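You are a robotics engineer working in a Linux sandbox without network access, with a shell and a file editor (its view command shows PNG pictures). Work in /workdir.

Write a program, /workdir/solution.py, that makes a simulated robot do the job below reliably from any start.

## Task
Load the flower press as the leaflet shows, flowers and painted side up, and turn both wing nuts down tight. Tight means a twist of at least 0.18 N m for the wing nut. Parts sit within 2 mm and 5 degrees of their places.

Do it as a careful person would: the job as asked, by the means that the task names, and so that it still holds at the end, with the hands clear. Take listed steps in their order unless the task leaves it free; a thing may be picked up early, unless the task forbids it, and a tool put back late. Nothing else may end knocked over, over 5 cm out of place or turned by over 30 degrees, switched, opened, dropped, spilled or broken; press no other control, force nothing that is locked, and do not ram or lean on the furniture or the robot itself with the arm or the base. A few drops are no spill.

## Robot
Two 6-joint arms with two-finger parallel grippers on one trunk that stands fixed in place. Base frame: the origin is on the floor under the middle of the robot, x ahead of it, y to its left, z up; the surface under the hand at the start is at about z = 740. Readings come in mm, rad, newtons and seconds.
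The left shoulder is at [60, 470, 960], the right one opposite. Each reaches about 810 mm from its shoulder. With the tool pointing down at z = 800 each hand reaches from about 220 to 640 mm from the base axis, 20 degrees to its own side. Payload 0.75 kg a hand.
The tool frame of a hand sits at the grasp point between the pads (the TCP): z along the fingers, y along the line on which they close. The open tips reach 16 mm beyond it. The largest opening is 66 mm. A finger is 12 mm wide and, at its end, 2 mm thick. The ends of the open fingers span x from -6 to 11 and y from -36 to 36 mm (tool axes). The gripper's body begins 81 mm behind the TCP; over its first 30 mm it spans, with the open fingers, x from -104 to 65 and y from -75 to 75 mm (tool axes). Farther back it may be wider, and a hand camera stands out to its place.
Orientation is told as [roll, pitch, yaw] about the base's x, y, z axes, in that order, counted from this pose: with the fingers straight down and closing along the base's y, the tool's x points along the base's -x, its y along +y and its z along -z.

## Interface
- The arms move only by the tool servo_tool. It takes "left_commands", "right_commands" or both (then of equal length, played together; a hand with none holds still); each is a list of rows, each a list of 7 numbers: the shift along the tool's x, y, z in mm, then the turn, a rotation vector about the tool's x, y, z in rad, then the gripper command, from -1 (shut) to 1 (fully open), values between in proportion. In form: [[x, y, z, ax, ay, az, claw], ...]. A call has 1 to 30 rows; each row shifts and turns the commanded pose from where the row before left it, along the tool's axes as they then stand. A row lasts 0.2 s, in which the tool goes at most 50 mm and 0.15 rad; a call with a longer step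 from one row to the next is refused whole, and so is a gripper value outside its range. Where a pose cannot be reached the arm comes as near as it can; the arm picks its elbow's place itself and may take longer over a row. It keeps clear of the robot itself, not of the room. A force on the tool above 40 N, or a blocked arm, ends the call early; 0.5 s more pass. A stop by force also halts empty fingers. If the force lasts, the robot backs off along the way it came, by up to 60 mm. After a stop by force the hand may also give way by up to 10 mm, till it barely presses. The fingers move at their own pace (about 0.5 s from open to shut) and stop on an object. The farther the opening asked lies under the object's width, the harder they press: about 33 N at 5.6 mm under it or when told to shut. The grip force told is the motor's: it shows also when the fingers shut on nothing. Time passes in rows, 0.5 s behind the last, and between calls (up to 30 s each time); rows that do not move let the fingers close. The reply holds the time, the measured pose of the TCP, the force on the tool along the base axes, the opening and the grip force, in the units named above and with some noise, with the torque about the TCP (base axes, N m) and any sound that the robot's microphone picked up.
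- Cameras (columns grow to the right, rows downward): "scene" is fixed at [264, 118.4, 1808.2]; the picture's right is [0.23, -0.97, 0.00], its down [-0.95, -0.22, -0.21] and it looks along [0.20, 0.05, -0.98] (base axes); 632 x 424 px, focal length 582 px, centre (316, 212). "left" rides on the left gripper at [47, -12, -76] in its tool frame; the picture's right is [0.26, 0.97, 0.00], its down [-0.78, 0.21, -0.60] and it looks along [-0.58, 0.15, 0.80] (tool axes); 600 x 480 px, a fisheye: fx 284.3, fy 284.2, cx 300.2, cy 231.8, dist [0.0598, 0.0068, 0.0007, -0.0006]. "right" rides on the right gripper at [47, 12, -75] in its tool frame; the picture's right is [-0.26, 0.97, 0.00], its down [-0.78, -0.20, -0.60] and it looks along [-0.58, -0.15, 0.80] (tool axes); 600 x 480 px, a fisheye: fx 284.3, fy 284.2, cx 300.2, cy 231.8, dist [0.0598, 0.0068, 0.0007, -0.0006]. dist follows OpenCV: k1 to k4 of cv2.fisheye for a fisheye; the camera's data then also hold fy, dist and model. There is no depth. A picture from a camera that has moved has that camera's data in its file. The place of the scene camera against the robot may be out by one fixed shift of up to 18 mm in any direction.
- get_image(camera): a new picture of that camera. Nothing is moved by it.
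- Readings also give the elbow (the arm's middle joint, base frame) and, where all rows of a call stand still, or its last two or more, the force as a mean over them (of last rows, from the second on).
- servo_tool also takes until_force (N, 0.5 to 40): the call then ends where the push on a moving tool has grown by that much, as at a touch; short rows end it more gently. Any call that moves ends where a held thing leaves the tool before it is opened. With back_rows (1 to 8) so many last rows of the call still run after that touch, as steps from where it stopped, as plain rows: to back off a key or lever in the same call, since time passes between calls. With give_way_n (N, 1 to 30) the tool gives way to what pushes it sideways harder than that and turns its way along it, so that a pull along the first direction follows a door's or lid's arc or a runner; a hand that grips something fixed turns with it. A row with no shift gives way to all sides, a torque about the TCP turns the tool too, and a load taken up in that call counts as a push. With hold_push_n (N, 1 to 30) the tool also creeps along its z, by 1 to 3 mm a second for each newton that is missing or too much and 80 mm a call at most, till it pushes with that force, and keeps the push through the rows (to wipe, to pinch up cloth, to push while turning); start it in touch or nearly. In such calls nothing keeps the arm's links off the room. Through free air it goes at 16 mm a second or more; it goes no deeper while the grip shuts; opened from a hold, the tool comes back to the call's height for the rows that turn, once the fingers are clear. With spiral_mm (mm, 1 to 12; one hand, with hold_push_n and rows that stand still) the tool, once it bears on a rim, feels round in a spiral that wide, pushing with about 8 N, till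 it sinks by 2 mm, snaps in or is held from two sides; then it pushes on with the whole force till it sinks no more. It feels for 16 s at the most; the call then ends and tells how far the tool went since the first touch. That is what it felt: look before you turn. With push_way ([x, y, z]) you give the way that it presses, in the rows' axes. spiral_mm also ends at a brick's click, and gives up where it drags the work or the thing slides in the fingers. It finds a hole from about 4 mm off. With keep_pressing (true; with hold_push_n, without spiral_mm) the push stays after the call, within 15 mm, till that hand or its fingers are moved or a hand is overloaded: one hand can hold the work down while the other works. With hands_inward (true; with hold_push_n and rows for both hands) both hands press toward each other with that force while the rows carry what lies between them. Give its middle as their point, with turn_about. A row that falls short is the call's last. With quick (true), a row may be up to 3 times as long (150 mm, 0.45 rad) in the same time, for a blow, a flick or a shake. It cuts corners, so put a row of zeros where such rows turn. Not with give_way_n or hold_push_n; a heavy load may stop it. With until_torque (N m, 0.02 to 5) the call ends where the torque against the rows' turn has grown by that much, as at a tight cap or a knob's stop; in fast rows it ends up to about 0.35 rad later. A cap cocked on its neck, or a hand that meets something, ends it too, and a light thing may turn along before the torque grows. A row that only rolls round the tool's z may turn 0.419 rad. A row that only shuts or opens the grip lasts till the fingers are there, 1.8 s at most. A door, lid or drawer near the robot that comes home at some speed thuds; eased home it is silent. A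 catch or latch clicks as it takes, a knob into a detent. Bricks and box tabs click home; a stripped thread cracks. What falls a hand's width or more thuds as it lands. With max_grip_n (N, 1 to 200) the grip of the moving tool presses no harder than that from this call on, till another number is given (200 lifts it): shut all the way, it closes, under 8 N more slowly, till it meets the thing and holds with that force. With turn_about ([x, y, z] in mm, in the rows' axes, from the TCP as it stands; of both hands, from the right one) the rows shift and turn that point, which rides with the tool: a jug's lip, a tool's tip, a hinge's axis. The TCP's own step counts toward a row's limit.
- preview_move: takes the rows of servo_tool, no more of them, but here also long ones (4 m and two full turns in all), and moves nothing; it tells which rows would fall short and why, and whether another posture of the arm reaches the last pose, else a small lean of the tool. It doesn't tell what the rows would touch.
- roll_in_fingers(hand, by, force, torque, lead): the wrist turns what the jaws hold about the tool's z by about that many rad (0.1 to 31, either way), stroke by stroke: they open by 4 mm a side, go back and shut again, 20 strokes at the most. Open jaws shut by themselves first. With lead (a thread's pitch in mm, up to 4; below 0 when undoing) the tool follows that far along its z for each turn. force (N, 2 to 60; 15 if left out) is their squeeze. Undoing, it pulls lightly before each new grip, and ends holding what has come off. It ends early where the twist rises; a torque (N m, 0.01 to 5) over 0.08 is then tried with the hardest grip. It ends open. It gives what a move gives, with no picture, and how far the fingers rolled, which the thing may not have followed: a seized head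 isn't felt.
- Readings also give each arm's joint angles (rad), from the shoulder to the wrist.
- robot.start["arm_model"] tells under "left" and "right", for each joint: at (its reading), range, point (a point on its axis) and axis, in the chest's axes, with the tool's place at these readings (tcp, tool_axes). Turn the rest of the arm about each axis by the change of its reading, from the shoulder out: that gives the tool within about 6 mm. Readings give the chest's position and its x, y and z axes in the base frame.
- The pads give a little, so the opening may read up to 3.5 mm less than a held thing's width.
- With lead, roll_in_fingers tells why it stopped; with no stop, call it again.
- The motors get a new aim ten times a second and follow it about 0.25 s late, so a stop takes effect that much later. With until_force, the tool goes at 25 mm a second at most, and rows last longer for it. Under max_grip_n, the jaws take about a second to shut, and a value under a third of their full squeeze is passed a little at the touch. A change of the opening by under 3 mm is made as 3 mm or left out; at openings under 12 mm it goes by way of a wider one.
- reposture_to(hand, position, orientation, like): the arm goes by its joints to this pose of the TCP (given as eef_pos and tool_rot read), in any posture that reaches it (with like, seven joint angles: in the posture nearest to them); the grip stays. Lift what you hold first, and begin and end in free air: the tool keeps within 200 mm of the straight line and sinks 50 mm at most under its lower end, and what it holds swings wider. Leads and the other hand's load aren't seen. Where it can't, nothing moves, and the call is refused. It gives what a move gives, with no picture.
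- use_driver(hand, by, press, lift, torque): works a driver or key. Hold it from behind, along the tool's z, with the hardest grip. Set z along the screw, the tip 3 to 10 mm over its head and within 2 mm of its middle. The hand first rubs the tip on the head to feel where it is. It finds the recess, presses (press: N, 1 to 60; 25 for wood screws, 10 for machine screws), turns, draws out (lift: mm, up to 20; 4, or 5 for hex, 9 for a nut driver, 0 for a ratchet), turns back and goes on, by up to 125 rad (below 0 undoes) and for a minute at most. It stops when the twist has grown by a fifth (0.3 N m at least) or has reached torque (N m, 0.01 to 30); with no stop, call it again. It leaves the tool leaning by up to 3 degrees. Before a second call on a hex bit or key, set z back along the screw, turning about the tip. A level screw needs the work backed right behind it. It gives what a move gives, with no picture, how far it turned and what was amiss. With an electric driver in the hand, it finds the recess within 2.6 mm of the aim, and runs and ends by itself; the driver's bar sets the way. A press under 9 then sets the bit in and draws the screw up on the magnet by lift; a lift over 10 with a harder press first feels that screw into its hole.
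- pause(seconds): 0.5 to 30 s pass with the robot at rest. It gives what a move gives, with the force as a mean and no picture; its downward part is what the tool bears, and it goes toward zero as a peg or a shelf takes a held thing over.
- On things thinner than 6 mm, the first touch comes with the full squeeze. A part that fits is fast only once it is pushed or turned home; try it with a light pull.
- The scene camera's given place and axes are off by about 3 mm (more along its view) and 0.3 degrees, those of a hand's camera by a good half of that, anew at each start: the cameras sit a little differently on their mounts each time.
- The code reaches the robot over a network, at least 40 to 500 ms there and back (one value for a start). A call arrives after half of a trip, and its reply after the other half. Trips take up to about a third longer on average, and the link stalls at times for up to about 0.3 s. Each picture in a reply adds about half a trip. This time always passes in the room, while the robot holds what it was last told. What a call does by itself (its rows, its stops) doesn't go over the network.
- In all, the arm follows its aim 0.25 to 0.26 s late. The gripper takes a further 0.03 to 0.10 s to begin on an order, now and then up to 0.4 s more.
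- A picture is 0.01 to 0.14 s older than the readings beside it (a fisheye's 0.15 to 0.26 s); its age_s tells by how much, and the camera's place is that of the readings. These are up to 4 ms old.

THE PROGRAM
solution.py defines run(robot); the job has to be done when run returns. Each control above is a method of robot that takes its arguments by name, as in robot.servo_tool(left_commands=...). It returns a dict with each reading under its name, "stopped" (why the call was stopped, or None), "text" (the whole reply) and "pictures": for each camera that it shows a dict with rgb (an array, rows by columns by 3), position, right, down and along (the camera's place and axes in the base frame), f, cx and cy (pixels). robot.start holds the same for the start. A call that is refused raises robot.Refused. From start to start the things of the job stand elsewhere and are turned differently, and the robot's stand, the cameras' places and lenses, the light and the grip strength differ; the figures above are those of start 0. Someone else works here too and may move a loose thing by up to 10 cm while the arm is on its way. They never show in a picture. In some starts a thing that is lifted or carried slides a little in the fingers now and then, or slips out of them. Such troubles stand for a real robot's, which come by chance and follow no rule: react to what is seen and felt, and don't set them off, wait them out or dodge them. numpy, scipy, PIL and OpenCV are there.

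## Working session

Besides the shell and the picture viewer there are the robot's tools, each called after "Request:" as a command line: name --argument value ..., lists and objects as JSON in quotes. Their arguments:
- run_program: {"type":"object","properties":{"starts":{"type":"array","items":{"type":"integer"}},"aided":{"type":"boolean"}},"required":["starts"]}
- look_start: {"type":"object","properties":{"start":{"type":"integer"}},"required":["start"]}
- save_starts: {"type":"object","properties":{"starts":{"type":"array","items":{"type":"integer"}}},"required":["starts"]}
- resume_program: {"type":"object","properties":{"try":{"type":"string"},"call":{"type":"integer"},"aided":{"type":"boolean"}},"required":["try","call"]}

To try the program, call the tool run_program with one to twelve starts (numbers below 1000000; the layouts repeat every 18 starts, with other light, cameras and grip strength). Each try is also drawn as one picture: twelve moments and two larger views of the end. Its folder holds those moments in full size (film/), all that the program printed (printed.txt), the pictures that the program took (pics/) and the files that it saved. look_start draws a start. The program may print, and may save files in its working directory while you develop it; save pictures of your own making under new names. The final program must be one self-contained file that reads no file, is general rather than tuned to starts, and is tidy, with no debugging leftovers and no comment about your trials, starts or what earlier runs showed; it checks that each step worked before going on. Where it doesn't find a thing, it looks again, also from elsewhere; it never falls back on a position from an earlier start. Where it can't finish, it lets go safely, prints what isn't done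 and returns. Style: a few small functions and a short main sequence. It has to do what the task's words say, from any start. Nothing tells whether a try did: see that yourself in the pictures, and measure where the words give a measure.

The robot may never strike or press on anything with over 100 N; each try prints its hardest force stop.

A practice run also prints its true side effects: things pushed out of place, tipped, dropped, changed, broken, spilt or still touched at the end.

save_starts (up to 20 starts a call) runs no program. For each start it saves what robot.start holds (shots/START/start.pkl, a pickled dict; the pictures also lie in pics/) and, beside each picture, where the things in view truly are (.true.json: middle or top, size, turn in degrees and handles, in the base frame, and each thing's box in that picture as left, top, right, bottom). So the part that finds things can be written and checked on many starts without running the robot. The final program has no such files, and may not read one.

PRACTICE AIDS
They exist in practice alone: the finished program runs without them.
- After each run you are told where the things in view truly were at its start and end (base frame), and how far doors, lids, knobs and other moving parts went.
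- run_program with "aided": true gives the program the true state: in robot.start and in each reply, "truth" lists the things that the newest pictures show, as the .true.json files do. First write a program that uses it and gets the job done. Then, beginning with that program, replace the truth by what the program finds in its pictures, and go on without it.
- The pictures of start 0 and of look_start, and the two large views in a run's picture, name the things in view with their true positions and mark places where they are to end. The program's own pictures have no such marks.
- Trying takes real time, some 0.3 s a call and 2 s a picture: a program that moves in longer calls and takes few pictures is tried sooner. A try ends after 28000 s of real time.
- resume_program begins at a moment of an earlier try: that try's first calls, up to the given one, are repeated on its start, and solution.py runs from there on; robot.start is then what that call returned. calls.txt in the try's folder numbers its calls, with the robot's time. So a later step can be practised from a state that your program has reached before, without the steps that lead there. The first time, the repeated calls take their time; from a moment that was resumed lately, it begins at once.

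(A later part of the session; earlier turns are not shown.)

```bash
cd /workdir && cat src/c_see.py src/d_find.py
```

```text
# ---------------------------------------------------------------- pictures

class View:
    """A picture of a hand camera, and the camera's pose in the frame in which things are sought."""

    def __init__(self, picture, mount, joints, opening):
        self.joints, self.pose = joints, mount
        self.focal, self.centre = np.array([picture["f"], picture["fy"]]), np.array([picture["cx"], picture["cy"]])
        self.lens = np.r_[picture["dist"][::-1], 1]
        self.clear = self.free_of_fingers(picture["rgb"].shape[:2], opening)
        rgb = cv2.GaussianBlur(picture["rgb"].astype(np.float32), (0, 0), .6) + 2
        r, g, b = cv2.split(rgb)
        table = (g > .97 * r) & (g > 1.1 * b) & (g > 50) & (self.clear > 0)
        self.rgb = rgb / np.median(rgb[table] if table.any() else rgb.reshape(-1, 3), 0)

    def free_of_fingers(self, shape, opening):
        rows, columns = np.indices(shape)
        clear = (np.hypot(columns - self.centre[0], rows - self.centre[1]) < 340) & (rows < 410)
        clear = clear.astype(np.uint8)
        share = np.linspace(0, 1, 6)[:, None, None, None]
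        hull = (FINGER[:, None] * share + FINGER * (1 - share)).reshape(-1, 3) + (0, opening / 2, 0)
        for sign in (1, -1):
            cv2.fillConvexPoly(clear, cv2.convexHull(self.pixels(np.eye(4), hull * (1, sign, 1)).astype(np.int32)), 0)
        return cv2.erode(clear, np.ones((7, 7), np.uint8)).astype(np.float32)

    def pixels(self, pose, points):
        p = place(inv(self.pose) @ pose, points)
        off_axis = np.hypot(p[..., 0], p[..., 1]) + 1e-9
        angle = np.arctan2(off_axis, p[..., 2])
        return p[..., :2] * (angle * np.polyval(self.lens, angle ** 2) / off_axis)[..., None] * self.focal + self.centre

    def colours(self, pose, points):
        """For a 2-D array of points: tint (red and blue, against the table's), brightness and whether seen."""
        pixels = self.pixels(pose, points)
        rgb = sample(self.rgb, pixels)
        return tint_of(rgb), rgb[..., 1], sample(self.clear, pixels) > .99


def tint_of(rgb):
    return np.log((rgb[..., ::2] + 1e-3) / (rgb[..., 1:2] + 1e-3))


def grid(half_x, half_y, step):
    x, y = np.meshgrid(np.arange(-half_x, half_x + step / 2, step), np.arange(-half_y, half_y + step / 2, step))
    return np.dstack([x, y, 0 * x])


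def sample(image, pixels):
    return cv2.remap(image, pixels.astype(np.float32), None, cv2.INTER_LINEAR)


def ring(centre, radius, count):
    """Outline of a level circle: rows of point, tangent and weight."""
    a = np.linspace(0, 2 * np.pi, count, endpoint=False)
    return np.c_[centre + radius * np.c_[np.cos(a), np.sin(a), 0 * a], -np.sin(a), np.cos(a), 0 * a, 1 + 0 * a]


def line(start, end, count, weight=1.):
    way = np.subtract(end, start, dtype=float)
    return np.c_[start + np.outer((np.arange(count) + .5) / count, way), np.tile([*way / norm(way), weight], (count, 1))]


def slab(eye, thickness):
    """Outline of a plate whose top is at z = 0; where a side shows, its edges are less distinct."""
    corners = np.array([(1, -1), (1, 1), (-1, 1), (-1, -1), (1, -1)]) * (85, 27)
    sides = []
    for a, b in zip(corners, corners[1:]):
        shows = (eye[:2] - (a + b) / 2) @ (a + b) > 0
        for z in {-thickness * shows, 0 if thickness > 8 else -thickness * shows}:
            sides.append(line((*a, z), (*b, z), 45, .2 if shows else 1))
    return np.vstack(sides)


def plate_outline(thickness):
    return lambda eye: np.vstack([slab(eye, thickness)] + [ring((x, 0, 0), 3.7, 20) for x in BOLTS])


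def bolt_outline(eye, x, low):
    """The silhouette of a bolt, anticlockwise: its flanks and the far rim of its chamfered tip."""
    away = np.array([x - eye[0], -eye[1], 0])
    sine, slant = min(3 / norm(away), 1), norm(away) / (eye[2] - BOLT_LENGTH)
    away /= norm(away)
    left, right = ((x, 0, 0) + 3 * (side * np.sqrt(1 - sine ** 2) * np.cross((0, 0, 1), away) - sine * away) for side in (1, -1))
    rim = ring((x, 0, BOLT_LENGTH - 1), 3, 40)
    outward = (rim[:, :3] - (x, 0, 0)) @ away / 3
    rim[outward * slant > 1, :3] = ring((x, 0, BOLT_LENGTH), 2, 40)[outward * slant > 1, :3]
    foot, top = (0, 0, max(low + 2.5, BOLT_LENGTH - 20)), (0, 0, BOLT_LENGTH - 1.5)
    return np.vstack([line(right + foot, right + top, 12, min(slant, 1)), rim[outward > -sine], line(left + top, left + foot, 12, min(slant, 1))])


def bolts_outline(stack, bolts=BOLTS):
    return lambda eye: np.vstack([bolt_outline(eye, x, stack) for x in bolts])


def press_outline(stack):
    """Outline of the base, whose top is at z = 0, under a stack of some height."""
    return lambda eye: np.vstack([slab(eye, THICKNESS["base"] + stack) + (0, 0, stack, 0, 0, 0, 0), bolts_outline(stack)(eye)])


def washer_outline(eye):
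    """Of each of its two walls, the rim that shows against the ground."""
    rows = np.vstack([ring(0, 9, 40), ring(0, 3.5, 20)])
    rows[:, 2] = -2 * ((rows[:, :2] @ eye[:2] > 0) == (np.arange(60) < 40))
    return rows


def nut_outline(eye):
    """Rims of the hub and of the wings: z is the nut's axis, from its foot, and y runs along the wings."""
    parts, face = [], 1.4 * np.sign(eye[0])
    for z, radius, faces in ((0, 7, eye[2] < 0), (8.3, 6, eye[2] > 8.3)):
        rim = ring((0, 0, z), radius, 24)
        parts += [rim, ring((0, 0, z), 3.4, 16)] if faces else [rim[rim[:, :2] @ eye[:2] > 0]]
    for side in (1, -1):
        for (y, z), (y2, z2) in zip(WING, WING[1:]):
            shows = (z2 - z) * (side * eye[1] - y) > (y2 - y) * (eye[2] - z)
            parts += [line((x, side * y, z), (x, side * y2, z2), 5, .5 if shows else 1) for x in (face, -face)[:1 + shows]]
    rows = np.vstack(parts)
    sight = eye - rows[:, :3]
    x, y, z = (rows[:, :3] + np.arange(1, 26.)[:, None, None] * sight / norm(sight, axis=1, keepdims=True)).T
    hub = (abs(np.hypot(x, y) - 5) < 1.7 - z / 8.3) & (abs(z - 4.15) < 4)
    wing = (abs(x) < 1.2) & np.all([(z2 - z1) * (abs(y) - y1) < (y2 - y1) * (z - z1) for (y1, z1), (y2, z2) in zip(WING, np.roll(WING, -1, 0))], 0)
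    return rows[~np.any(hub | wing, 1)]


OUTLINES = {kind: plate_outline(thickness) for kind, thickness in THICKNESS.items()}
OUTLINES.update(base=press_outline(0), washer=washer_outline, nut=nut_outline)


def project(view, pose, outline):
    """The rows of an outline, their pixels and the directions along them in the picture."""
    rows = outline((inv(pose) @ view.pose)[:3, 3])
    pixels = view.pixels(pose, rows[:, :3])
    along = view.pixels(pose, rows[:, :3] + .1 * rows[:, 3:6]) - pixels
    return rows, pixels, along / (norm(along, axis=1, keepdims=True) + 1e-12)


def trace(view, pose, outline, radius):
    """Finds the edge across each point of an outline, within so many pixels."""
    rows, pixels, along = project(view, pose, outline)
    across = along[:, ::-1] * (-1, 1)
    steps = np.arange(-radius - 1, radius + 1.1, .5)
    spots = pixels[:, None] + across[:, None] * steps[:, None]
    profile = sum(sample(view.rgb, spots + k * along[:, None]) for k in (-1, 0, 1)) @ CONTRAST.T / 3
    slope = norm(profile[:, 2:] - profile[:, :-2], axis=2)
    best = np.argmax(slope[:, 1:-1] * np.exp(-.5 * (steps[2:-2] / radius) ** 2), 1)
    a, b, c = (slope[np.arange(len(rows)), best + k] for k in range(3))
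    offset = steps[2 + best] + .5 * np.clip(.5 * (a - c) / np.minimum(a - 2 * b + c, -1e-6), -1, 1)
    seen = sample(view.clear, spots).min(1) > .99
    return rows[seen, :3], (pixels + across * offset[:, None])[seen], across[seen], rows[seen, 6], b[seen] > 4


def fit(view, guess, outline, slack, radii=(12, 8, 5, 3, 2, 2), pivot=None):
    """Moves a pose until its outline lies on the picture's edges; slack is how far it may shift and turn about a pivot.

    Gives the pose, its information matrix and the share of the visible outline that was matched.
    """
    pivot = guess if pivot is None else pivot
    change, prior, attached = np.zeros(6), np.diag(1 / np.square(slack)), inv(pivot) @ guess

    def misses(change):
        return ((view.pixels(pivot @ twist(change) @ attached, points) - edge) * across).sum(1)

    for radius in radii:
        points, edge, across, worth, found = trace(view, pivot @ twist(change) @ attached, outline, radius)
        slopes = np.stack([misses(change + 1e-4 * e) - misses(change - 1e-4 * e) for e in np.eye(6)], 1) / 2e-4
        for _ in range(3):
            miss = misses(change)
            pull = slopes.T * worth * found / (1 + (miss / (.2 * radius)) ** 2) * (2 / radius) ** 2
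            information = pull @ slopes
            change = change - np.linalg.solve(information + prior, pull @ miss + prior @ change)
    return pivot @ twist(change) @ attached, information, worth[found & (abs(misses(change)) < .8)].sum() / (worth.sum() + 8)


def any_edge(view, spots, across):
    step = np.square((sample(view.rgb, spots + 1.5 * across) - sample(view.rgb, spots - 1.5 * across)) @ CONTRAST.T).sum(2)
    return step / (step + 150)


def outer_edge(view, spots, across):
    """Whether the ground's tint ends just here, as it does at no shadow and at no glint."""
    ground, outer, inner = (tint_of(sample(view.rgb, spots + k * across)) for k in (12, 2, -2))
    return np.exp(-np.square(norm(outer - ground, axis=2) / .15)) - np.exp(-np.square(norm(inner - ground, axis=2) / .15))


def evidence(view, pose, outline, offsets, judge):
    """How much edge a picture shows along an outline, for each of many small shifts of its pose."""
    rows, pixels, along = project(view, pose, outline)
    slopes = [view.pixels(shift(*e) @ pose, rows[:, :3]) - pixels for e in np.eye(3)]
    worth = rows[:, 6] * (sample(view.clear, pixels[None])[0] > .99)
    return judge(view, pixels + np.tensordot(offsets, slopes, 1), along[:, ::-1] * (-1, 1)) @ worth / (worth.sum() + 8)


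def seek(view, guesses, outline, slack, span, pivot=None, judge=any_edge, tries=8, radii=(3, 2, 2)):
    """Slides some guesses by up to span mm, level or in a pivot's x and y, and gives the best fit of the likeliest."""
    step = min(norm(guesses[0][:3, 3] - view.pose[:3, 3]) / 150, span / 6)
    offsets = grid(span, span, step).reshape(-1, 3) @ (np.eye(3) if pivot is None else pivot[:3, :3].T)
    scores = np.array([evidence(view, guess, outline, offsets, judge) for guess in guesses])
    fits = []
    for _ in range(tries):
        which, where = np.unravel_index(scores.argmax(), scores.shape)
        scores[which, norm(offsets - offsets[where], axis=1) < 2.1 * step] = 0
        start = shift(*offsets[where]) @ guesses[which]
        fits.append(fit(view, start, outline, slack, radii, shift(*start[:3, 3]) if pivot is None else pivot))
    return max(fits, key=lambda found: found[2])


# ---------------------------------------------------------------- finding things

class Thing:
    """A part of the press: its kind, its pose, the information matrix of that pose and how well its outline matched."""

    def __init__(self, kind, pose, information=None, matched=0, stack=0):
        self.kind, self.pose, self.information, self.matched, self.stack = kind, pose, information, matched, stack

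    def outline(self, eye):
        return (press_outline(self.stack) if self.stack else OUTLINES[self.kind])(eye)

    def covers(self, point, margin=0):
        return np.all(abs(place(inv(self.pose), point)[:2]) < BOUNDS[self.kind][0, :2] + margin)


def standing(pose):
    """A fitted pose of the base, set level on the table with its x axis to the left."""
    return flat(*pose[:2, 3], RESTING["base"], heading(pose) % np.pi)


def unrolled(pose):
    """A wing nut's pose; if it lies, then turned about its axis until its wings are level."""
    return pose @ turn("z", np.arctan(pose[2, 1] / pose[2, 0])) if pose[2, 2] < .7 else pose


def spot_shapes(mask, seen, step, inner, outer, least):
    """Places and turns at which a map's mask fills one shape and is empty in a rim around it, best first."""
    size = int(norm(outer, axis=1).max() / step) + 1
    angles = np.radians(np.arange(0, 180, 6))
    scores = []
    for angle in angles:
        kernels = np.zeros((2, 2 * size + 1, 2 * size + 1), np.float32)
        for kernel, corners in zip(kernels, (inner, outer)):
            corners = corners @ turn("z", angle)[:2, :2].T / step + size
            cv2.fillPoly(kernel, [np.round(corners * 16).astype(np.int32)], 1, shift=4)
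        kernels[1] -= cv2.dilate(kernels[0], np.ones((5, 5), np.uint8))
        filled, spilt = (cv2.filter2D(np.where(seen, mask, unknown).astype(np.float32), -1, kernel / kernel.sum())
                         for kernel, unknown in zip(kernels, (.6, .3)))
        scores.append(filled - spilt)
    best, which = np.max(scores, 0), np.argmax(scores, 0)
    peaks = np.argwhere((best > least) & (best == cv2.dilate(best, np.ones((size | 1, size | 1), np.uint8))))
    return [(tuple(p), angles[which[tuple(p)]]) for p in sorted(peaks, key=lambda p: -best[tuple(p)])]


def box(half_x, half_y):
    return np.array([(1., 1), (-1, 1), (-1, -1), (1, -1)]) * (half_x, half_y)


def has_bolts(view, pose, stack=0):
    """Whether metal shows where the bolts would stand, on a top that is in view and of another colour."""
    bolts, _, seen = view.colours(pose, [[(bolt, 0, z) for z in np.linspace(max(stack + 3, 10), 45, 18)] for bolt in BOLTS])
    top, _, shown = view.colours(pose @ shift(z=stack), grid(81, 21, 6))
    return (np.sum((norm(bolts - METAL, axis=2) < .17) & seen) > max(.6 * seen.sum(), 10)
            and np.mean((norm(top - METAL, axis=2) > .15) & (norm(top, axis=2) > .17) & shown) > .5)


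def kind_of_plate(view, pose):
    """Tells a plate by the colour of its margin, its flowers and its bolts or holes; None if it is no plate."""
    points = grid(81, 23, 1)
    tint, light, seen = view.colours(pose, points)
    x, y = abs(points[..., 0]), abs(points[..., 1])
    if seen.mean() < .65:
        return None
    margin = seen & (y > 19)
    red, blue = ground = np.median(tint[margin], 0)
    flowers = tint[seen & (x < 55) & (y < 16) & (norm(tint - ground, axis=2) > .25)]
    holes = [light[seen & (np.hypot(points[..., 0] - b, y) < 2.5)] for b in BOLTS]
    holes = [np.median(hole) < .82 * np.median(light[margin]) for hole in holes if len(hole) > 15]
    plain = len(flowers) < 300
    if plain and red > .3 and blue < 0 and has_bolts(view, pose):
        return "base"
    if not holes or not all(holes):
        return None
    if plain:
        return "pad" if red > .3 and blue < 0 else None
    if blue > 0:
        return "fern" if red > .25 else "daisy"
    return "violet" if np.median(flowers[:, 1]) > .4 else "board"


def table_map(view, height, step):
    """The table below a view as a map: its points, their tint, and which of them are well seen."""
    span = min(1.7 * (view.pose[2, 3] - TABLE), 450)
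    points = grid(span, span, step) + (*view.pose[:2, 3], height)
    tint, _, seen = view.colours(np.eye(4), points)
    seen &= (norm(points - view.pose[:3, 3], axis=2) < 2 * (view.pose[2, 3] - TABLE)) & (abs(points[..., 0] - 520) < 330) & (abs(points[..., 1]) < 760)
    x, y, width, height = cv2.boundingRect(seen.astype(np.uint8))
    part = np.s_[max(y - 20, 0):y + height + 20, max(x - 20, 0):x + width + 20]
    return points[part], tint[part], seen[part]


def oblongs(view, height, half_x=85, half_y=27):
    """Places and turns of the oblongs of some size that stand out from the table."""
    points, tint, seen = table_map(view, height, 2.5)
    shapes = spot_shapes(norm(tint, axis=2) > .2, seen, 2.5, box(half_x - 3, half_y - 3), box(half_x + 11, half_y + 11), .42)
    return [(*points[at][:2], yaw) for at, yaw in shapes]


def find_press(view, stack):
    """The base, standing level with a stack of some height on it."""
    found = []
    for x, y, yaw in oblongs(view, RESTING["base"] + stack / 2):
        guesses = [flat(x, y, RESTING["base"], yaw + more) for more in (-.05, 0, .05)]
        pose, information, matched = seek(view, guesses, press_outline(stack), (15, 15, 1, .003, .003, .2), 12, radii=(6, 3, 2, 2))
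        if matched > .6 and has_bolts(view, pose, stack):
            found.append(Thing("base", standing(pose), information, matched, stack))
    return found


def find_plates(view):
    plates = []
    for x, y, yaw in oblongs(view, TABLE + 16):
        pose = fit(view, flat(x, y, TABLE + 16, yaw), OUTLINES["pad"], LOOSE)[0]
        kind = kind_of_plate(view, pose)
        if kind:
            level = flat(x, y, RESTING.get(kind, TABLE + 12), heading(pose))
            pose, information, matched = max((fit(view, start, OUTLINES[kind], LOOSE, (8, 5, 3, 2, 2)) for start in (pose, level)), key=lambda found: found[2])
            if matched > (.6 if kind == "base" else .7) and all(norm(pose[:3, 3] - other.pose[:3, 3]) > 30 for other in plates):
                plates.append(Thing(kind, pose, information, matched))
    return plates


def metal_spots(view):
    """Small patches of metal on the table: their areas and places."""
    points, tint, seen = table_map(view, TABLE + 10, 1.25)
    bare = (norm(tint, axis=2) < .17) & seen
    metal = (norm(tint - METAL, axis=2) < .15) & seen & ~bare
    radius = norm(grid(32.5, 32.5, 1.25), axis=2)
    area = cv2.filter2D(metal * 1., -1, np.clip(1 - (radius / 20) ** 2, 0, 1)) - cv2.filter2D(np.where(seen, metal, .1), -1, 1. * (abs(radius - 27) < 5))
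    peaks = (area > 25) & (area == cv2.dilate(area, np.ones((21, 21), np.uint8))) & (cv2.blur(bare * 1., (81, 81)) > .2)
    return list(zip(area[peaks], points[peaks]))


def turn_washer(view, pose):
    """A washer's pose with the y axis where fingers find room: across the ridge that bears it, or else beside the ridge."""
    if pose[2, 2] < .985:
        return pose @ turn("z", np.arctan2(pose[2, 1], pose[2, 0]))
    yaw = next((yaw for *rest, yaw in oblongs(view, TABLE + 4, 39, 20) if norm(rest - pose[:2, 3]) < 60), 0)
    return flat(*pose[:3, 3], yaw + np.pi / 2 * (pose[2, 3] > RIDGE - 5))


def metal_share(view, kind, pose):
    """How much of a washer's face, or of the top of a wing nut's hub, shows as metal."""
    body = ring((0, 0, 0), 6.2, 24) if kind == "washer" else ring((0, 0, 8 if pose[2, 2] > .7 else 4), 4.7, 24)
    tint, _, seen = view.colours(pose, body[None, :, :3])
    return np.mean((norm(tint - METAL, axis=2) < .2) & (norm(tint, axis=2) > .12) & seen)


def find_small(view, point):
    """The wing nut or washer that a near view shows about a point, in whichever way it lies; None if there is none."""
    found = []
    for _, spot in metal_spots(view):
        for kind in STANCES if norm(spot[:2] - point[:2]) < 30 else ():
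            guesses = [flat(*spot[:2], TABLE, yaw) @ stance for stance in STANCES[kind]
                       for yaw in np.radians(np.arange(0, 360, 10 if kind == "nut" else 30 if stance[2, 2] < 1 else 360))]
            guesses = [pose for pose in guesses if kind == "nut" or (view.pose - pose)[:3, 3] @ pose[:3, 2] > .5 * norm((view.pose - pose)[:3, 3])]
            slack = (3, 3, 1, .02, .02, .1) if kind == "nut" else (3, 3, 1, .05, .05, .01)
            pose, information, matched = seek(view, guesses, OUTLINES[kind], slack, 8, tries=12)
            found.append(Thing(kind, pose, information, matched * metal_share(view, kind, pose)))
    thing = max(found, key=lambda thing: thing.matched, default=None)
    if thing and thing.matched > .43:
        thing.pose = turn_washer(view, thing.pose) if thing.kind == "washer" else unrolled(thing.pose)
        return thing
```

```bash
cd /workdir && cat src/f_survey.py src/g_plan.py; cat show.py a63.py ed.py
```

```text
# ---------------------------------------------------------------- the survey

def hand(x, y, z, yaw=0., tilt=0.):
    """Tool pose; yaw is where its camera looks, and a negative tilt points the fingers that way too."""
    return flat(x, y, z, yaw) @ DOWN @ turn("y", tilt)


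def bearing(arm, point):
    return np.arctan2(*(point[:2] - SHOULDER[arm.side][:2])[::-1])


class Job:
    """Both arms, and what is known of the table."""

    def __init__(self, robot):
        self.rig = Rig(robot)
        self.arms = [Arm(self.rig, "left"), Arm(self.rig, "right")]
        self.things, self.busy, self.table = [], list(self.arms), Table()
        self.site, self.layers, self.washers, self.strokes, self.tight = None, [], [], {}, []
        self.mishaps, self.dice = 0, np.random.default_rng(0)

    def use(self, arm):
        """Parks the other arm at its side of the table."""
        for other in self.busy:
            if other is not arm:
                rise(other, 880)
                other.move(hand(330, 470 * other.sign, 980))
        self.busy = [arm]
        return arm

    def missing(self):
        """The kinds of the things that should lie on the table and are not listed."""
        kinds = ["base", *LAYERS[len(self.layers):], *["washer"] * (2 - len(self.washers)), *["nut"] * (2 - len(self.strokes))]
        return Counter(kinds) - Counter(thing.kind for thing in self.things)

    def admit(self, thing):
        """Lists a thing if one of its kind is missing and it is not listed yet."""
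        if thing.kind in self.missing() and all(norm((thing.pose - other.pose)[:2, 3]) > 25 for other in self.all(thing.kind, "base")):
            self.things.append(thing)

    @property
    def press(self):
        return must(next(iter(self.all("base")), None), "the base")

    def stack(self):
        return sum(THICKNESS[kind] for kind in self.layers)

    def all(self, *kinds):
        return [thing for thing in self.things if thing.kind in kinds]


def aloft(arm, pose, height=CLEAR):
    """A pose raised to a height, and drawn toward the shoulder as far as that takes."""
    inward = flat(0, 0, 0, bearing(arm, pose[:3, 3]))[:3, 0] * -1
    for back in range(0, 200, 5):
        raised = shift(*back * inward + (0, 0, max(height - pose[2, 3], 0))) @ pose
        if arm.solve(raised)[2] > BEND + .25:
            break
    return raised


def rise(arm, height=CLEAR):
    if arm.pose()[2, 3] < height - 8:
        return arm.move(aloft(arm, arm.pose(), height), straight=True, pace=.6)


def travel(arm, goal, height=CLEAR):
    """Goes to a pose over the top of all that is on the table."""
    stopped = rise(arm, height) or arm.move(aloft(arm, goal, height))
    if stopped or goal[2, 3] < height and arm.move(goal, straight=True, pace=.6):
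        raise Trouble("the arm was stopped on its way")


SWEEPS = ([(420, y, -90, tilt) for y, tilt in ((120, -20), (110, 0), (210, 0), (330, 0), (460, 0), (590, 0), (700, 0))],
          [(x, y, 0, 0) for x, y in ((270, 560), (400, 560), (540, 500), (520, 260), (400, 140), (270, 120))],
          [(x, y, -70, tilt) for x, y, tilt in ((330, 60, -10), (330, 200, 0), (520, 180, -15), (560, 280, 0), (560, 400, 0), (500, 530, 0), (400, 660, 0))])


def sweep(job, arm, number):
    """Yields views of the arm's half of the table; each number gives other ones."""
    job.use(arm).grip(10)
    for x, y, yaw, tilt in SWEEPS[number]:
        travel(arm, hand(x, y * arm.sign, 1020, np.radians(yaw) * arm.sign, np.radians(tilt)))
        yield arm.look()


def circle(job, arm, point):
    """Yields near views of a point, with the hand turned and tilted in many ways."""
    job.use(arm)
    for yaw, tilt, distance in ((-1.5, 0, 110), (-.8, -.4, 130), (0, -.1, 110), (.8, .3, 140), (1.5, -.3, 110), (2.4, .5, 90)):
        for back in np.linspace(0, .5, 11):
            aim = point + back * (SHOULDER[arm.side] - point) * (1, 1, 0)
            M = hand(*aim, bearing(arm, point) + arm.sign * yaw, tilt) @ shift(z=-distance)
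            if arm.reaches(M):
                arm.move(M)
                yield arm.look()
                break


def look_at(job, arm, point, distance=90):
    """A view of a point from above, from as near as the arm gets, and from another side after each mishap."""
    poses = (hand(*point, bearing(arm, point) + yaw, tilt) @ shift(15, 0, -distance - back) for back in (0, 50, 100, 150)
             for tilt in (0, -.3, -.6, -.8) for yaw in np.roll((0, .6, -.6, 1.2, -1.2), job.mishaps))
    travel(job.use(arm), next((pose for pose in poses if arm.reaches(pose)), arm.pose()), TABLE + 130)
    return arm.look()


def look_for_small(job, views, known):
    """Goes near the known places and the likeliest patches of metal until all washers and wing nuts are listed."""
    spots = sorted((spot for view in views for spot in metal_spots(view)), key=lambda spot: max(spot[1][0] - 600, 0) - spot[0])
    visited = []
    for spot in known + [spot for _, spot in spots if spot[0] < 730]:
        if len(visited) == 14 or not job.missing().keys() & STANCES.keys():
            break
        if not any(thing.covers(spot, 3) for thing in job.things) and all(norm((spot - other)[:2]) > 20 for other in visited):
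            visited.append(spot)
            view = look_at(job, job.arms[int(spot[1] < 0)], (*spot[:2], TABLE + 10))
            thing = find_small(view, spot)
            note("small", spot, thing and (thing.kind, round(thing.matched, 2), thing.pose[:3, 3], thing.pose[2, 2].round(2)))
            thing and record("fit", thing.kind, thing.pose)
            if thing:
                job.admit(thing)


def take_stock(job, fresh=()):
    """Lists the things on the table and maps it, looking from more places while some are missing."""
    known = [thing.pose[:3, 3] for thing in job.all(*STANCES)]
    views, plates, job.things = [], [], []
    for number in range(len(SWEEPS)):
        if number or not fresh:
            fresh = [view for arm in job.arms for view in sweep(job, arm, number)]
        views += fresh
        for view in fresh:
            plates += find_press(view, job.stack()) + [plate for plate in find_plates(view) if plate.kind != "base"]
        job.things = job.all(*STANCES)
        for plate in sorted(plates, key=lambda plate: (plate.kind != "base", -plate.matched)):
            if plate.pose[0, 3] < 775:
                job.admit(plate)
        look_for_small(job, views, known)
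        note("groups", dict(job.missing()), [(t.kind, round(float(t.matched), 2), *t.pose[:3, 3].round().tolist()) for t in job.things])
        if not job.missing():
            break
    job.table = Table(views)


def study(arm, view):
    """Keeps a view's plates for calibrate, and gives them."""
    plates = [plate for plate in find_plates(view) if plate.kind in RESTING]
    for plate in plates:
        arm.remember(view, plate)
    return plates


def survey(job):
    """Calibrates both arms on the plates and lists the things on the table."""
    views, plates = [], []
    for arm in job.arms:
        for view in sweep(job, arm, 0):
            views.append((arm, view))
            plates += study(arm, view)
        near = [plate.pose[:3, 3] for plate in plates if plate.kind != "base" and (plate.pose[1, 3] - 80) * arm.sign > 0]
        if not near:
            raise Trouble(f"the {arm.side} hand's camera shows no plate")
        for view in circle(job, arm, np.mean(near, 0)):
            study(arm, view)
        calibrate([arm])
    middle = min(plates, key=lambda plate: abs(plate.pose[1, 3]) + plate.pose[0, 3]).pose[:3, 3]
    for arm in job.arms[::-1]:
        views.append((arm, look_at(job, arm, middle, 140)))
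        study(*views[-1])
    calibrate(job.arms)
    take_stock(job, [arm.posed(view) for arm, view in views])


# ---------------------------------------------------------------- planning

class Table:
    """A map of where the table is bare."""

    def __init__(self, views=()):
        self.points = grid(400, 800, CELL) + (550, 0, TABLE + 5)
        self.bare = self.points[..., 0] < 230
        for view in views:
            tint, _, seen = view.colours(np.eye(4), self.points)
            near = norm(self.points - view.pose[:3, 3], axis=2) < 2 * (view.pose[2, 3] - TABLE)
            self.bare |= seen & near & (norm(tint, axis=2) < .17)

    def cells(self, points):
        return (points[..., :2] - self.points[0, 0, :2]) / CELL

    def heights(self, things, gone=()):
        """Height of the top of whatever stands on each cell."""
        heights = np.where(self.bare, TABLE, TABLE + 19).astype(np.float32)
        for thing in [*gone, *(thing for thing in things if thing not in gone)]:
            corners = place(thing.pose, BOUNDS[thing.kind])
            outline = cv2.convexHull(np.round(self.cells(corners)).astype(np.int32))
            cv2.fillConvexPoly(heights, outline, TABLE if thing in gone else corners[:, 2].max())
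        return heights

    def under(self, heights, points):
        return sample(heights, self.cells(points)[None])[0]


def block(half_x, half_y, low, high):
    return np.array([(*corner, z) for corner in box(half_x, half_y) for z in (low, high)])


BOUNDS = {kind: block(87, 29, -thickness, 0) for kind, thickness in THICKNESS.items()}
BOUNDS.update(base=block(89, 31, -14, BOLT_LENGTH), washer=block(9, 9, -2, 0), nut=block(9, 19, -2, 19))
BODY = np.array([(x, y, z) for xs, half, z in (((-22, 0, 22), 78, -70), ((40, 58), 22, -68), ((66,), 22, -80), ((-104, -90, -75, -60), 35, -86))
                 for x in xs for y in np.linspace(-half, half, half // 7 + 1)])


def fingers(opening):
    return np.array([(x, side * (opening / 2 + y), z) for z, (left, right), thick in
                     ((16, (-2.5, 7.5), 2), (8, (-5, 10), 5), (0, (-8, 12), 7), (-20, (-16, 16), 14), (-55, (-32, 32), 24))
                     for x in np.linspace(left, right, 3) for y in (0, thick) for side in (1, -1)])


class Grasp:
    """A way to hold a thing: the tool's pose in the thing's frame, the width held, and how little it is liked."""

    def __init__(self, point, width, cost, yaw=0, tilt=0, lean=0):
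        yaw, tilt, lean = np.radians([yaw, tilt, lean])
        self.pose = flat(*point, yaw) @ DOWN @ turn("y", tilt) @ turn("x", lean) @ shift(*-PINCH)
        self.width, self.opening, self.cost = width, min(width + 12, 66), cost
        self.fingers = fingers(self.opening)

    def fits(self, width):
        return -4 < width - self.width < 2


def grasps(thing):
    if thing.kind == "base" and thing.stack < STACK:
        return [Grasp((bolt, 0, max(thing.stack + 13, 30)), 6, (tilt / 25) ** 2, yaw, -tilt)
                for bolt in BOLTS for yaw in range(0, 360, 15) for tilt in (0, 15, 30, 42, 52)]
    if thing.kind == "washer":
        return [Grasp((0, 0, 0), 18, (tilt / 15) ** 2 + abs(yaw) / 10, flip + yaw, -tilt)
                for flip in (0, 180) for yaw in (0, 15, -15, 30, -30) for tilt in (0, 10, 20, 30, 40, -20, -40)]
    if thing.kind == "nut":
        return ([Grasp((0, 0, 12), 33, 0, flip, tilt) for flip in (0, 180) for tilt in range(-160, 161, 5)]
                + [Grasp((0, 0, 6), 11, 4, yaw, 0, lean) for lean in (90, -90) for yaw in range(0, 360, 5)])
    z = thing.stack - min(THICKNESS[thing.kind] / 2, 4)
    return [Grasp((-end * x, 0, z), 54, cost + (tilt / 15) ** 2 + abs(lean) / 2, 90 - 90 * end, -tilt, lean)
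            for x, cost in ((28, 0), (14, .5), (60, 1)) for end in (1, -1) for tilt in (0, 10, 20, 28, 36, 44) for lean in (0, 8, -8)]


def strain(job, arm, pose, grasp, heights):
    """How awkward a pose of the hand is; infinite where it is out of reach or its body meets something."""
    body, tips = place(pose, BODY), place(pose, grasp.fingers)
    if tips[:, 2].min() < TABLE or np.any(body[:, 2] < np.maximum(job.table.under(heights, body) + 6, TABLE + 13)) or not arm.reaches(pose):
        return np.inf
    q = arm.solve(pose)
    return (.03 * np.maximum(np.minimum(job.table.under(heights, tips), TABLE + 20) - tips[:, 2], 0).sum() + max(abs(q[5]) - 2, 0) * 3
            + max(BEND + .8 - q[2], 0) * 2 + (1 - abs(pose[2, 2])))


def swings_clear(arm, thing, grasp, goal):
    """Whether a load stays off the robot's body and above the things on the table on its way to a goal."""
    start, end = (arm.solve(aloft(arm, pose @ grasp.pose)) for pose in (thing.pose, goal))
    way = np.vstack([place(arm.tool(q) @ inv(grasp.pose), BOUNDS[thing.kind]) for q in np.linspace(start, end, 9)])
    return way[:, 0].min() > TRUNK and way[:, 2].min() > TABLE + 45


def plan(job, things, goals, choices=grasps):
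    """The best arm, thing, grasp and goal; goals gives pairs of a cost and a pose for a thing. Mishaps vary the choice."""
    best, least = None, np.inf
    for thing in things:
        heights, picks = job.table.heights(job.things, [thing]), []
        for grasp in choices(thing):
            lift = max(TABLE + 1.5 - place(thing.pose @ grasp.pose, grasp.fingers)[:, 2].min(), 0)
            grasp.pose = inv(thing.pose) @ shift(z=lift) @ thing.pose @ grasp.pose
            cost = grasp.cost + .2 * lift + job.mishaps * job.dice.random() / 2
            picks += [(cost + strain(job, arm, thing.pose @ grasp.pose, grasp, heights), arm, grasp) for arm in job.arms if lift < 7]
        ends = sorted(goals(thing), key=lambda end: end[0])
        for cost, arm, grasp in sorted(picks, key=lambda pick: pick[0]):
            for extra, goal in ends:
                if cost + extra >= least - .05:
                    break
                total = cost + extra + strain(job, arm, goal @ grasp.pose, grasp, heights)
                if total < least and swings_clear(arm, thing, grasp, goal):
                    best, least = (arm, thing, grasp, goal), total
    note("plan", best and (best[0].side, best[1].kind, best[1].pose[:3, 3].round(), best[2].cost, round(least, 1), best[3][:3, 3].round()))
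    return best


def room(job, gone, more=()):
    """A function that tells how far points of the table are from anything that stands on it."""
    bare = job.table.heights([*job.things, *more], gone) <= TABLE
    distance = cv2.distanceTransform(cv2.medianBlur(bare.astype(np.uint8), 3), cv2.DIST_L2, 5) * CELL
    return lambda points: job.table.under(distance, np.array(points))


def end_hold(arm, press):
    """A pose in which an arm holds the loaded press by the end on its side, leaning outward; None if there is none."""
    end = np.sign(press[1, 0]) * arm.sign
    poses = (press @ Grasp((75 * end, 0, STACK - 3), 54, 0, 90 + 90 * end, -tilt).pose for tilt in (45, 49, 42))
    return next((pose for pose in poses if arm.reaches(pose)), None)


def workable(job, press):
    """Whether each arm reaches the bolt on its side and can hold its end of the press."""
    bolts = place(press, [(bolt, 0, 0) for bolt in BOLTS])
    return all(norm((bolts - SHOULDER[arm.side])[:, :2], axis=1).min() < 565 and end_hold(arm, press) is not None for arm in job.arms)


def work_places(job, gone):
    """Poses for the base with their costs, the best of each turn: on bare table, near both arms and with room to drift."""
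    distance, places = room(job, gone), []
    for yaw in (0, -.1, .1, -.2, .2, -.3, .3, -.4, .4):
        options = []
        for x, y in product(range(257, 400, 4), range(-90, 91, 15)):
            pose = flat(x, y, RESTING["base"], np.pi / 2 + yaw)
            gap = distance(place(pose, grid(85, 27, 9).reshape(-1, 3))).min()
            if gap > 4 and workable(job, shift(-2) @ pose):
                far = np.array([norm((place(pose, (bolt, 0, 0)) - shoulder)[:2]) for bolt in BOLTS for shoulder in SHOULDER.values()])
                tight = sum(not workable(job, shift(-drift) @ pose) for drift in (6, 10, 14))
                options.append((max(35 - gap, 0) / 8 + 10 / gap + np.maximum(far - 590, 0).sum() / 20 + tight / 2
                                + abs(x - 277) / 100 + abs(y) / 100 + 2 * abs(yaw), pose))
        places += sorted(options, key=lambda option: option[0])[:2]
    return sorted(places, key=lambda option: option[0])


def nut_places(job, nut, upright, arms):
    """Poses on bare table, out of the press's way and near one of some arms, in which a nut may be put down."""
    distance = room(job, [nut], [Thing("base", job.site)])
    spots = grid(90, 345, 15).reshape(-1, 3) + (370, 0, TABLE)
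    far = np.min([norm((spots - SHOULDER[arm.side])[:, :2], axis=1) for arm in arms], 0)
    costs = np.maximum(90 - distance(spots), 0) / 15 + norm(spots - nut.pose[:3, 3], axis=1) / 400 + np.maximum(far - 480, 0) / 40
    chosen = []
    for i in np.argsort(costs):
        if len(chosen) < 8 and far[i] < 575 and distance(spots[i:i + 1]) > 30 and all(norm(spots[i] - spots[j]) > 70 for j in chosen):
            chosen.append(i)
    if upright:
        stances = [(lean ** 2 * 12, shift(z=7 * abs(np.sin(lean))) @ turn("y", lean)) for lean in (0, -.2, .2, -.4, .4, -.55, .55)]
    else:
        stances = [(0, shift(-9, 0, 7) @ turn("y", np.pi / 2))]
    return [(costs[i] + cost, flat(*spots[i], yaw) @ stance) for i in chosen for yaw in np.radians(np.arange(0, 360, 45)) for cost, stance in stances]
"""show.py RUN START 'note prefix' nth count [crop x0 y0 x1 y1 scale cols]: pictures (with the fits made on them) after the nth such note"""
from dev2 import *
import os
def entries(run,s):
    d=f'/workdir/runs/{run}_start{s}/'
    if os.path.exists(d+'log.pkl'): return pickle.load(open(d+'log.pkl','rb'))
    L=[];f=open(d+'log.pks','rb')
    while 1:
        try: L.append(pickle.load(f))
        except Exception: return L
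def shots(L,prefix,nth=0):
    i=[k for k,e in enumerate(L) if e[0]=='note' and e[1].startswith(prefix)][nth] if prefix else 0
    out=[];T=None
    for e in L[i:]:
        if e[0]=='truth': T=e[1:]
        if e[0]=='pic': out.append([e+(T,),[]])
        if e[0]=='fit' and out: out[-1][1].append(e[1:])
    return out
def view(e):
    p=e[3] if e[3]['rgb'].ndim==3 else {**e[3],'rgb':cv2.imdecode(e[3]['rgb'],1)}
    v=View(p,e[7],e[4],e[5]);v.side=e[1];v.pose=e[6];v.mount=e[7];v.raw=p['rgb'];v.tool=v.pose@inv(v.mount);return v
def outline_of(k): return OUTLINES[k] if isinstance(k,str) else press_outline(k)
if __name__=='__main__':
    a=sys.argv;S=shots(entries(a[1],a[2]),a[3],int(a[4]))
    idx=eval(a[5]);idx=range(idx) if isinstance(idx,int) else idx
    x0,y0,x1,y1,sc,cols=[float(x) for x in a[6:]] or (0,0,600,480,.7,3)
    ims=[]
    for k in idx:
        e,F=S[k];im=draw(view(e),[('',p,outline_of(kk)) for kk,p in F],max(sc,1));z=max(sc,1)
        im=im[int(y0*z):int(y1*z),int(x0*z):int(x1*z)].copy();cv2.putText(im,str(k),(3,16),0,.6,(255,255,0),2);ims.append(im)
    sheet(ims,int(cols),min(sc,1))
from show import *
def fits(run,starts,prefix):
    """(start, view, pose, note, truth) of the fits whose note begins so"""
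    for s in starts:
        last=None;n=None
        for e in entries(run,s):
            if e[0]=='truth': T=e[1]
            if e[0]=='pic': last=e
            if e[0]=='note': n=e[1]
            if e[0]=='fit' and n.startswith(prefix): yield s,last,e,n,T
def crop(v,pose,outline,centre,mm=28,px=190,label='',dots=True):
    c=v.pixels(pose,[centre])[0];d=norm(place(pose,centre)-v.pose[:3,3]);z=px/(2*mm*284/d)
    A=np.array([[z,0,px/2-z*c[0]],[0,z,px/2-z*c[1]]]);im=cv2.warpAffine(v.raw,A,(px,px),flags=cv2.INTER_CUBIC)
    if dots:
        for p in v.pixels(pose,outline((inv(pose)@v.pose)[:3,3])[:,:3]): 
            x,y=np.round(A@[*p,1]).astype(int)
            if 0<=x<px and 0<=y<px: im[y,x]=(255,0,0)
    cv2.putText(im,label,(2,12),0,.4,(255,255,0),1);return im
ALL=[0,1,2,4,5,6,7,10,14]
if __name__=='__main__':
    import re
    ims=[]
    for s,e,f,n,T in fits('026',ALL,sys.argv[1]):
        m=float(re.search(r'\] (\d\.\d+)',n).group(1))
        if eval(sys.argv[2]): ims.append(crop(view(e),f[2],OUTLINES[f[1]],(0,0,9 if f[1]=='nut' else 0),28 if f[1]=='nut' else 16,200,f'{s} {m}'))
    print(len(ims));sheet(ims[:42],7,1)
def sub(f,a,b,n=1):
    s=open(f).read(); assert a in s,(f,a); open(f,'w').write(s.replace(a,b) if n==0 else s.replace(a,b,n))
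def between(f,a,b,new):
    s=open(f).read();i=s.index(a);j=s.index(b,i) if b else len(s);open(f,'w').write(s[:i]+new+s[j:])
K,C,D,E,F,G,H,I,J=[f'/workdir/src/{x}.py' for x in('a0_const','c_see','d_find','e_arm','f_survey','g_plan','h_skills','i_steps','j_main')]
```

```bash
cd /workdir
for s in 110 111; do echo "=== $s"; awk '/STEP start_nut/{f=1} f' runs/027_start$s/notes.txt | cut -c1-210 | head -75; done
```

```text
=== 110
STEP start_nut -70 t 1240.7 call 606
plan ('right', 'nut', array([ 281., -177.,  740.]), 0, np.float64(0.0), array([275., -69., 802.]))
plan ('right', 'nut', array([ 281., -177.,  740.]), 0, np.float64(0.0), array([275., -69., 802.]))
press [-0.24 -0.65  0.84  0.58 -0.25 13.89] 0.71
press [-0.26 -0.67  1.26  1.68  0.95  3.99] 0.77
bolts [ 3.42  1.48 -0.    0.05 -0.05  0.08]
refit nut [-0.59  1.12  0.01 -1.65 -3.54  2.63] 0.73
refit nut [ 0.56 -0.06  0.03 -2.44 -7.98 -6.28] 0.76
at grasp [-0.21 -0.48  0.73  0.78  2.76  3.17]
in hand nut [  0.14   0.03  -0.3    7.79 -17.63   0.1 ] 0.73 32.6 [ 0.09  0.44 21.93]
in hand nut [-0.13 -0.21 -0.15 -4.68 22.36  0.11] 0.74 32.6 [ 0.2   0.28 21.83]
lined up 3 [-0.09 -0.16] [6.04]
in hand nut [ 0.11  0.22 -0.14  0.69 -2.84 -0.01] 0.71 32.6 [ 0.28  0.5  21.68]
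SUNK nut [-0.27] 0.015 [0.7, 1.6, 4.6]
in hand nut [ -0.3   -0.07  -0.05 -15.39  -7.4   -0.09] 0.69 32.6 [-0.11  0.59 21.61]
SUNK nut [0.41] 0.026 [0.9, 3.9, 8.8]
stopped right stopped in row 14 (right hand): the held thing left the tool; the commanded pose is now the measured one []
in hand nut [  4.15   3.53   0.14 -17.76 559.96 -55.67] 0.29 16.0 [10.11  4.29 21.49]
TROUBLE the nut is not in the fingers
small [ 279.72 -177.29  740.06] None
small [ 370.88 -123.53  740.12] ('nut', np.float64(0.58), array([ 370.99, -124.24,  740.03]), np.float64(1.0))
small [ 256.95 -112.29  750.  ] None
small [261.63 110.95 750.  ] None
small [ 619.32 -606.21  750.  ] None
small [209.28 492.7  750.  ] None
small [207.1  382.72 750.  ] None
small [208.74 117.78 750.  ] None
small [209.24 250.16 750.  ] None
small [724.45 198.96 750.  ] None
small [ 669.32 -592.46  750.  ] None
groups {'nut': 1} [('base', 0.8, 277.0, -1.0, 754.0), ('nut', 0.58, 371.0, -124.0, 740.0)]
small [ 279.72 -177.29  740.06] None
small [ 256.95 -112.29  750.  ] None
small [261.63 110.95 750.  ] None
small [ 359.8  -577.75  750.  ] None
small [286.64  94.09 750.  ] None
stopped right stopped in row 8 (right hand): the held thing left the tool; the commanded pose is now the measured one []
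TROUBLE the arm was stopped on its way
small [ 370.99 -124.24  740.03] ('nut', np.float64(0.68), array([ 370.45, -124.39,  740.09]), np.float64(1.0))
small [ 256.49 -113.52  750.  ] None
small [261.03 110.99 750.  ] None
small [ 618.93 -605.97  750.  ] None
small [208.29 489.2  750.  ] None
small [ 201.43 -293.47  750.  ] None
small [ 200.51 -156.71  750.  ] None
small [ 201.47 -528.4   750.  ] None
small [208.33 380.48 750.  ] None
small [209.05 249.64 750.  ] None
small [209.64 118.79 750.  ] None
small [304.78  92.24 750.  ] ('washer', np.float64(0.44), array([291.57,  74.54, 752.26]), np.float64(0.61))
small [722.74 198.98 750.  ] None
small [ 672.68 -594.72  750.  ] None
groups {'nut': 1} [('base', 0.83, 277.0, -1.0, 754.0), ('nut', 0.68, 370.0, -124.0, 740.0)]
small [ 256.49 -113.52  750.  ] None
small [261.03 110.99 750.  ] None
small [ 360.37 -577.62  750.  ] None
small [286.39  93.89 750.  ] None
small [286.29 -95.38 750.  ] None
small [ 618.93 -605.97  750.  ] None
small [ 576.66 -320.81  750.  ] None
small [448.89 120.14 750.  ] None
small [208.29 489.2  750.  ] None
small [572.87  89.88 750.  ] None
small [ 201.43 -293.47  750.  ] None
small [ 447.05 -321.47  750.  ] None
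small [480.04 -90.38 750.  ] None
small [ 200.51 -156.71  750.  ] None
groups {'nut': 1} [('nut', 0.68, 370.0, -124.0, 740.0), ('base', 0.83, 277.0, -1.0, 754.0)]
small [ 245.74 -119.42  750.  ] None
small [261.03 110.99 750.  ] None
small [ 360.37 -577.62  750.  ] None
small [228.87 -20.35 750.  ] None
small [275.59  95.23 750.  ] None
small [274.7  -98.11 750.  ] None
small [ 246.29 -602.91  750.  ] None
=== 111
STEP start_nut -70 t 1677.0 call 793
plan ('right', 'nut', array([ 342., -165.,  740.]), 0, np.float64(0.0), array([253., -67., 802.]))
plan ('right', 'nut', array([ 342., -165.,  740.]), 0, np.float64(0.0), array([253., -67., 802.]))
press [-1.17  0.31  1.61  0.35  0.18  0.64] 0.65
press [-0.59 -1.35  0.6   1.63  3.74  0.06] 0.7
bolts [-3.78  0.84 -0.02  0.06 -0.09  0.08]
refit nut [-0.32  1.02 -0.02 -3.18 -0.9  -9.42] 0.72
refit nut [ 0.45 -0.04 -0.07  0.43 -3.64 -0.86] 0.69
at grasp [-1.02 -0.37  0.05  3.66 -1.37 -2.3 ]
in hand nut [  0.28   0.25  -0.26   1.48 -17.26   0.07] 0.72 32.7 [ 1.12  0.69 22.67]
in hand nut [ 0.89  0.17  0.05  0.41 11.82 -0.02] 0.78 32.7 [ 2.15  0.85 22.73]
lined up 2 [ 0.03 -0.15] [4.89]
in hand nut [-0.05 -0.01  0.1   0.09  3.3  -0.01] 0.78 32.7 [ 2.14  0.84 22.83]
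SUNK nut [-1.8] 0.015 [0.1, 2.1, 6.7]
stopped right stopped in row 15 (right hand): the held thing left the tool; the commanded pose is now the measured one []
in hand nut [ -2.38   2.27   0.08  -9.44 471.17 -34.34] 0.35 5.0 [ 5.2   3.14 21.77]
TROUBLE the nut is not in the fingers
small [ 341.17 -165.06  739.92] None
small [399.55 178.16 739.87] ('nut', np.float64(0.67), array([399.48, 178.07, 739.83]), np.float64(1.0))
small [ 231.32 -118.6   750.  ] None
small [236.58 106.9  750.  ] None
small [ 268.6  -160.73  750.  ] None
small [608.75 728.3  750.  ] None
small [232.3 494.2 750. ] None
small [232.5 385.8 750. ] None
small [231.48 249.75 750.  ] None
small [ 211.46 -260.5   750.  ] None
small [ 210.27 -129.86  750.  ] None
small [ 608.49 -692.58  750.  ] None
small [297.3 729.2 750. ] None
small [ 209.74 -386.33  750.  ] None
groups {'nut': 1} [('base', 0.83, 252.0, -5.0, 754.0), ('nut', 0.67, 399.0, 178.0, 740.0)]
small [ 341.17 -165.06  739.92] None
small [ 231.32 -118.6   750.  ] None
small [236.58 106.9  750.  ] None
small [ 268.6  -160.73  750.  ] None
small [608.75 728.3  750.  ] None
small [256.43  90.1  750.  ] None
small [ 260.2  -100.79  750.  ] None
small [220.54 732.1  750.  ] None
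small [ 659.12 -683.58  750.  ] None
small [232.3 494.2 750. ] None
small [232.5 385.8 750. ] None
small [475.2  -67.04 750.  ] None
small [231.48 249.75 750.  ] None
small [603.02 -40.58 750.  ] None
groups {'nut': 1} [('nut', 0.67, 399.0, 178.0, 740.0), ('base', 0.83, 252.0, -5.0, 754.0)]
small [ 341.17 -165.06  739.92] None
small [ 220.64 -122.49  750.  ] None
small [236.58 106.9  750.  ] None
small [ 267.86 -162.3   750.  ] None
small [ 249.71 -102.41  750.  ] None
small [650.44 742.49 750.  ] None
small [608.75 728.3  750.  ] None
small [256.43  90.1  750.  ] None
small [ 643.46 -687.2   750.  ] None
small [586.68 741.53 750.  ] None
small [220.54 732.1  750.  ] None
small [232.3 494.2 750. ] None
small [330.9   26.63 750.  ] None
small [ 234.71 -283.66  750.  ] None
groups {'nut': 1} [('nut', 0.67, 399.0, 178.0, 740.0), ('base', 0.83, 252.0, -5.0, 754.0)]
STEP start_nut -70 t 2422.1 call 1112
plan ('left', 'nut', array([399., 178., 740.]), 0, np.float64(0.7), array([254., -75., 802.]))
plan ('left', 'nut', array([399., 178., 740.]), 0, np.float64(0.7), array([254., -75., 802.]))
press [-0.26 -1.17  1.62  0.47  0.96  1.93] 0.81
press [ 0.24 -0.39  1.4   1.45  1.62  0.02] 0.7
bolts [ 0.99  3.55 -0.01 -0.02 -0.08 -0.02]
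refit nut [ 0.39 -0.06 -0.01  2.26  1.3   0.82] 0.7
refit nut [-0.37  0.05  0.11  1.98 -1.11  3.84] 0.63
at grasp [ 0.63 -0.79 -0.14  3.95  2.57  0.59]
in hand nut [  0.88  -1.16   0.05   0.04 -16.28   0.06] 0.75 32.7 [-0.   -0.28 23.13]
stopped left stopped in row 18 (left hand): the held thing left the tool; the commanded pose is now the measured one []
TROUBLE the arm was stopped on its way
small [399.48 178.1  739.92] None
```

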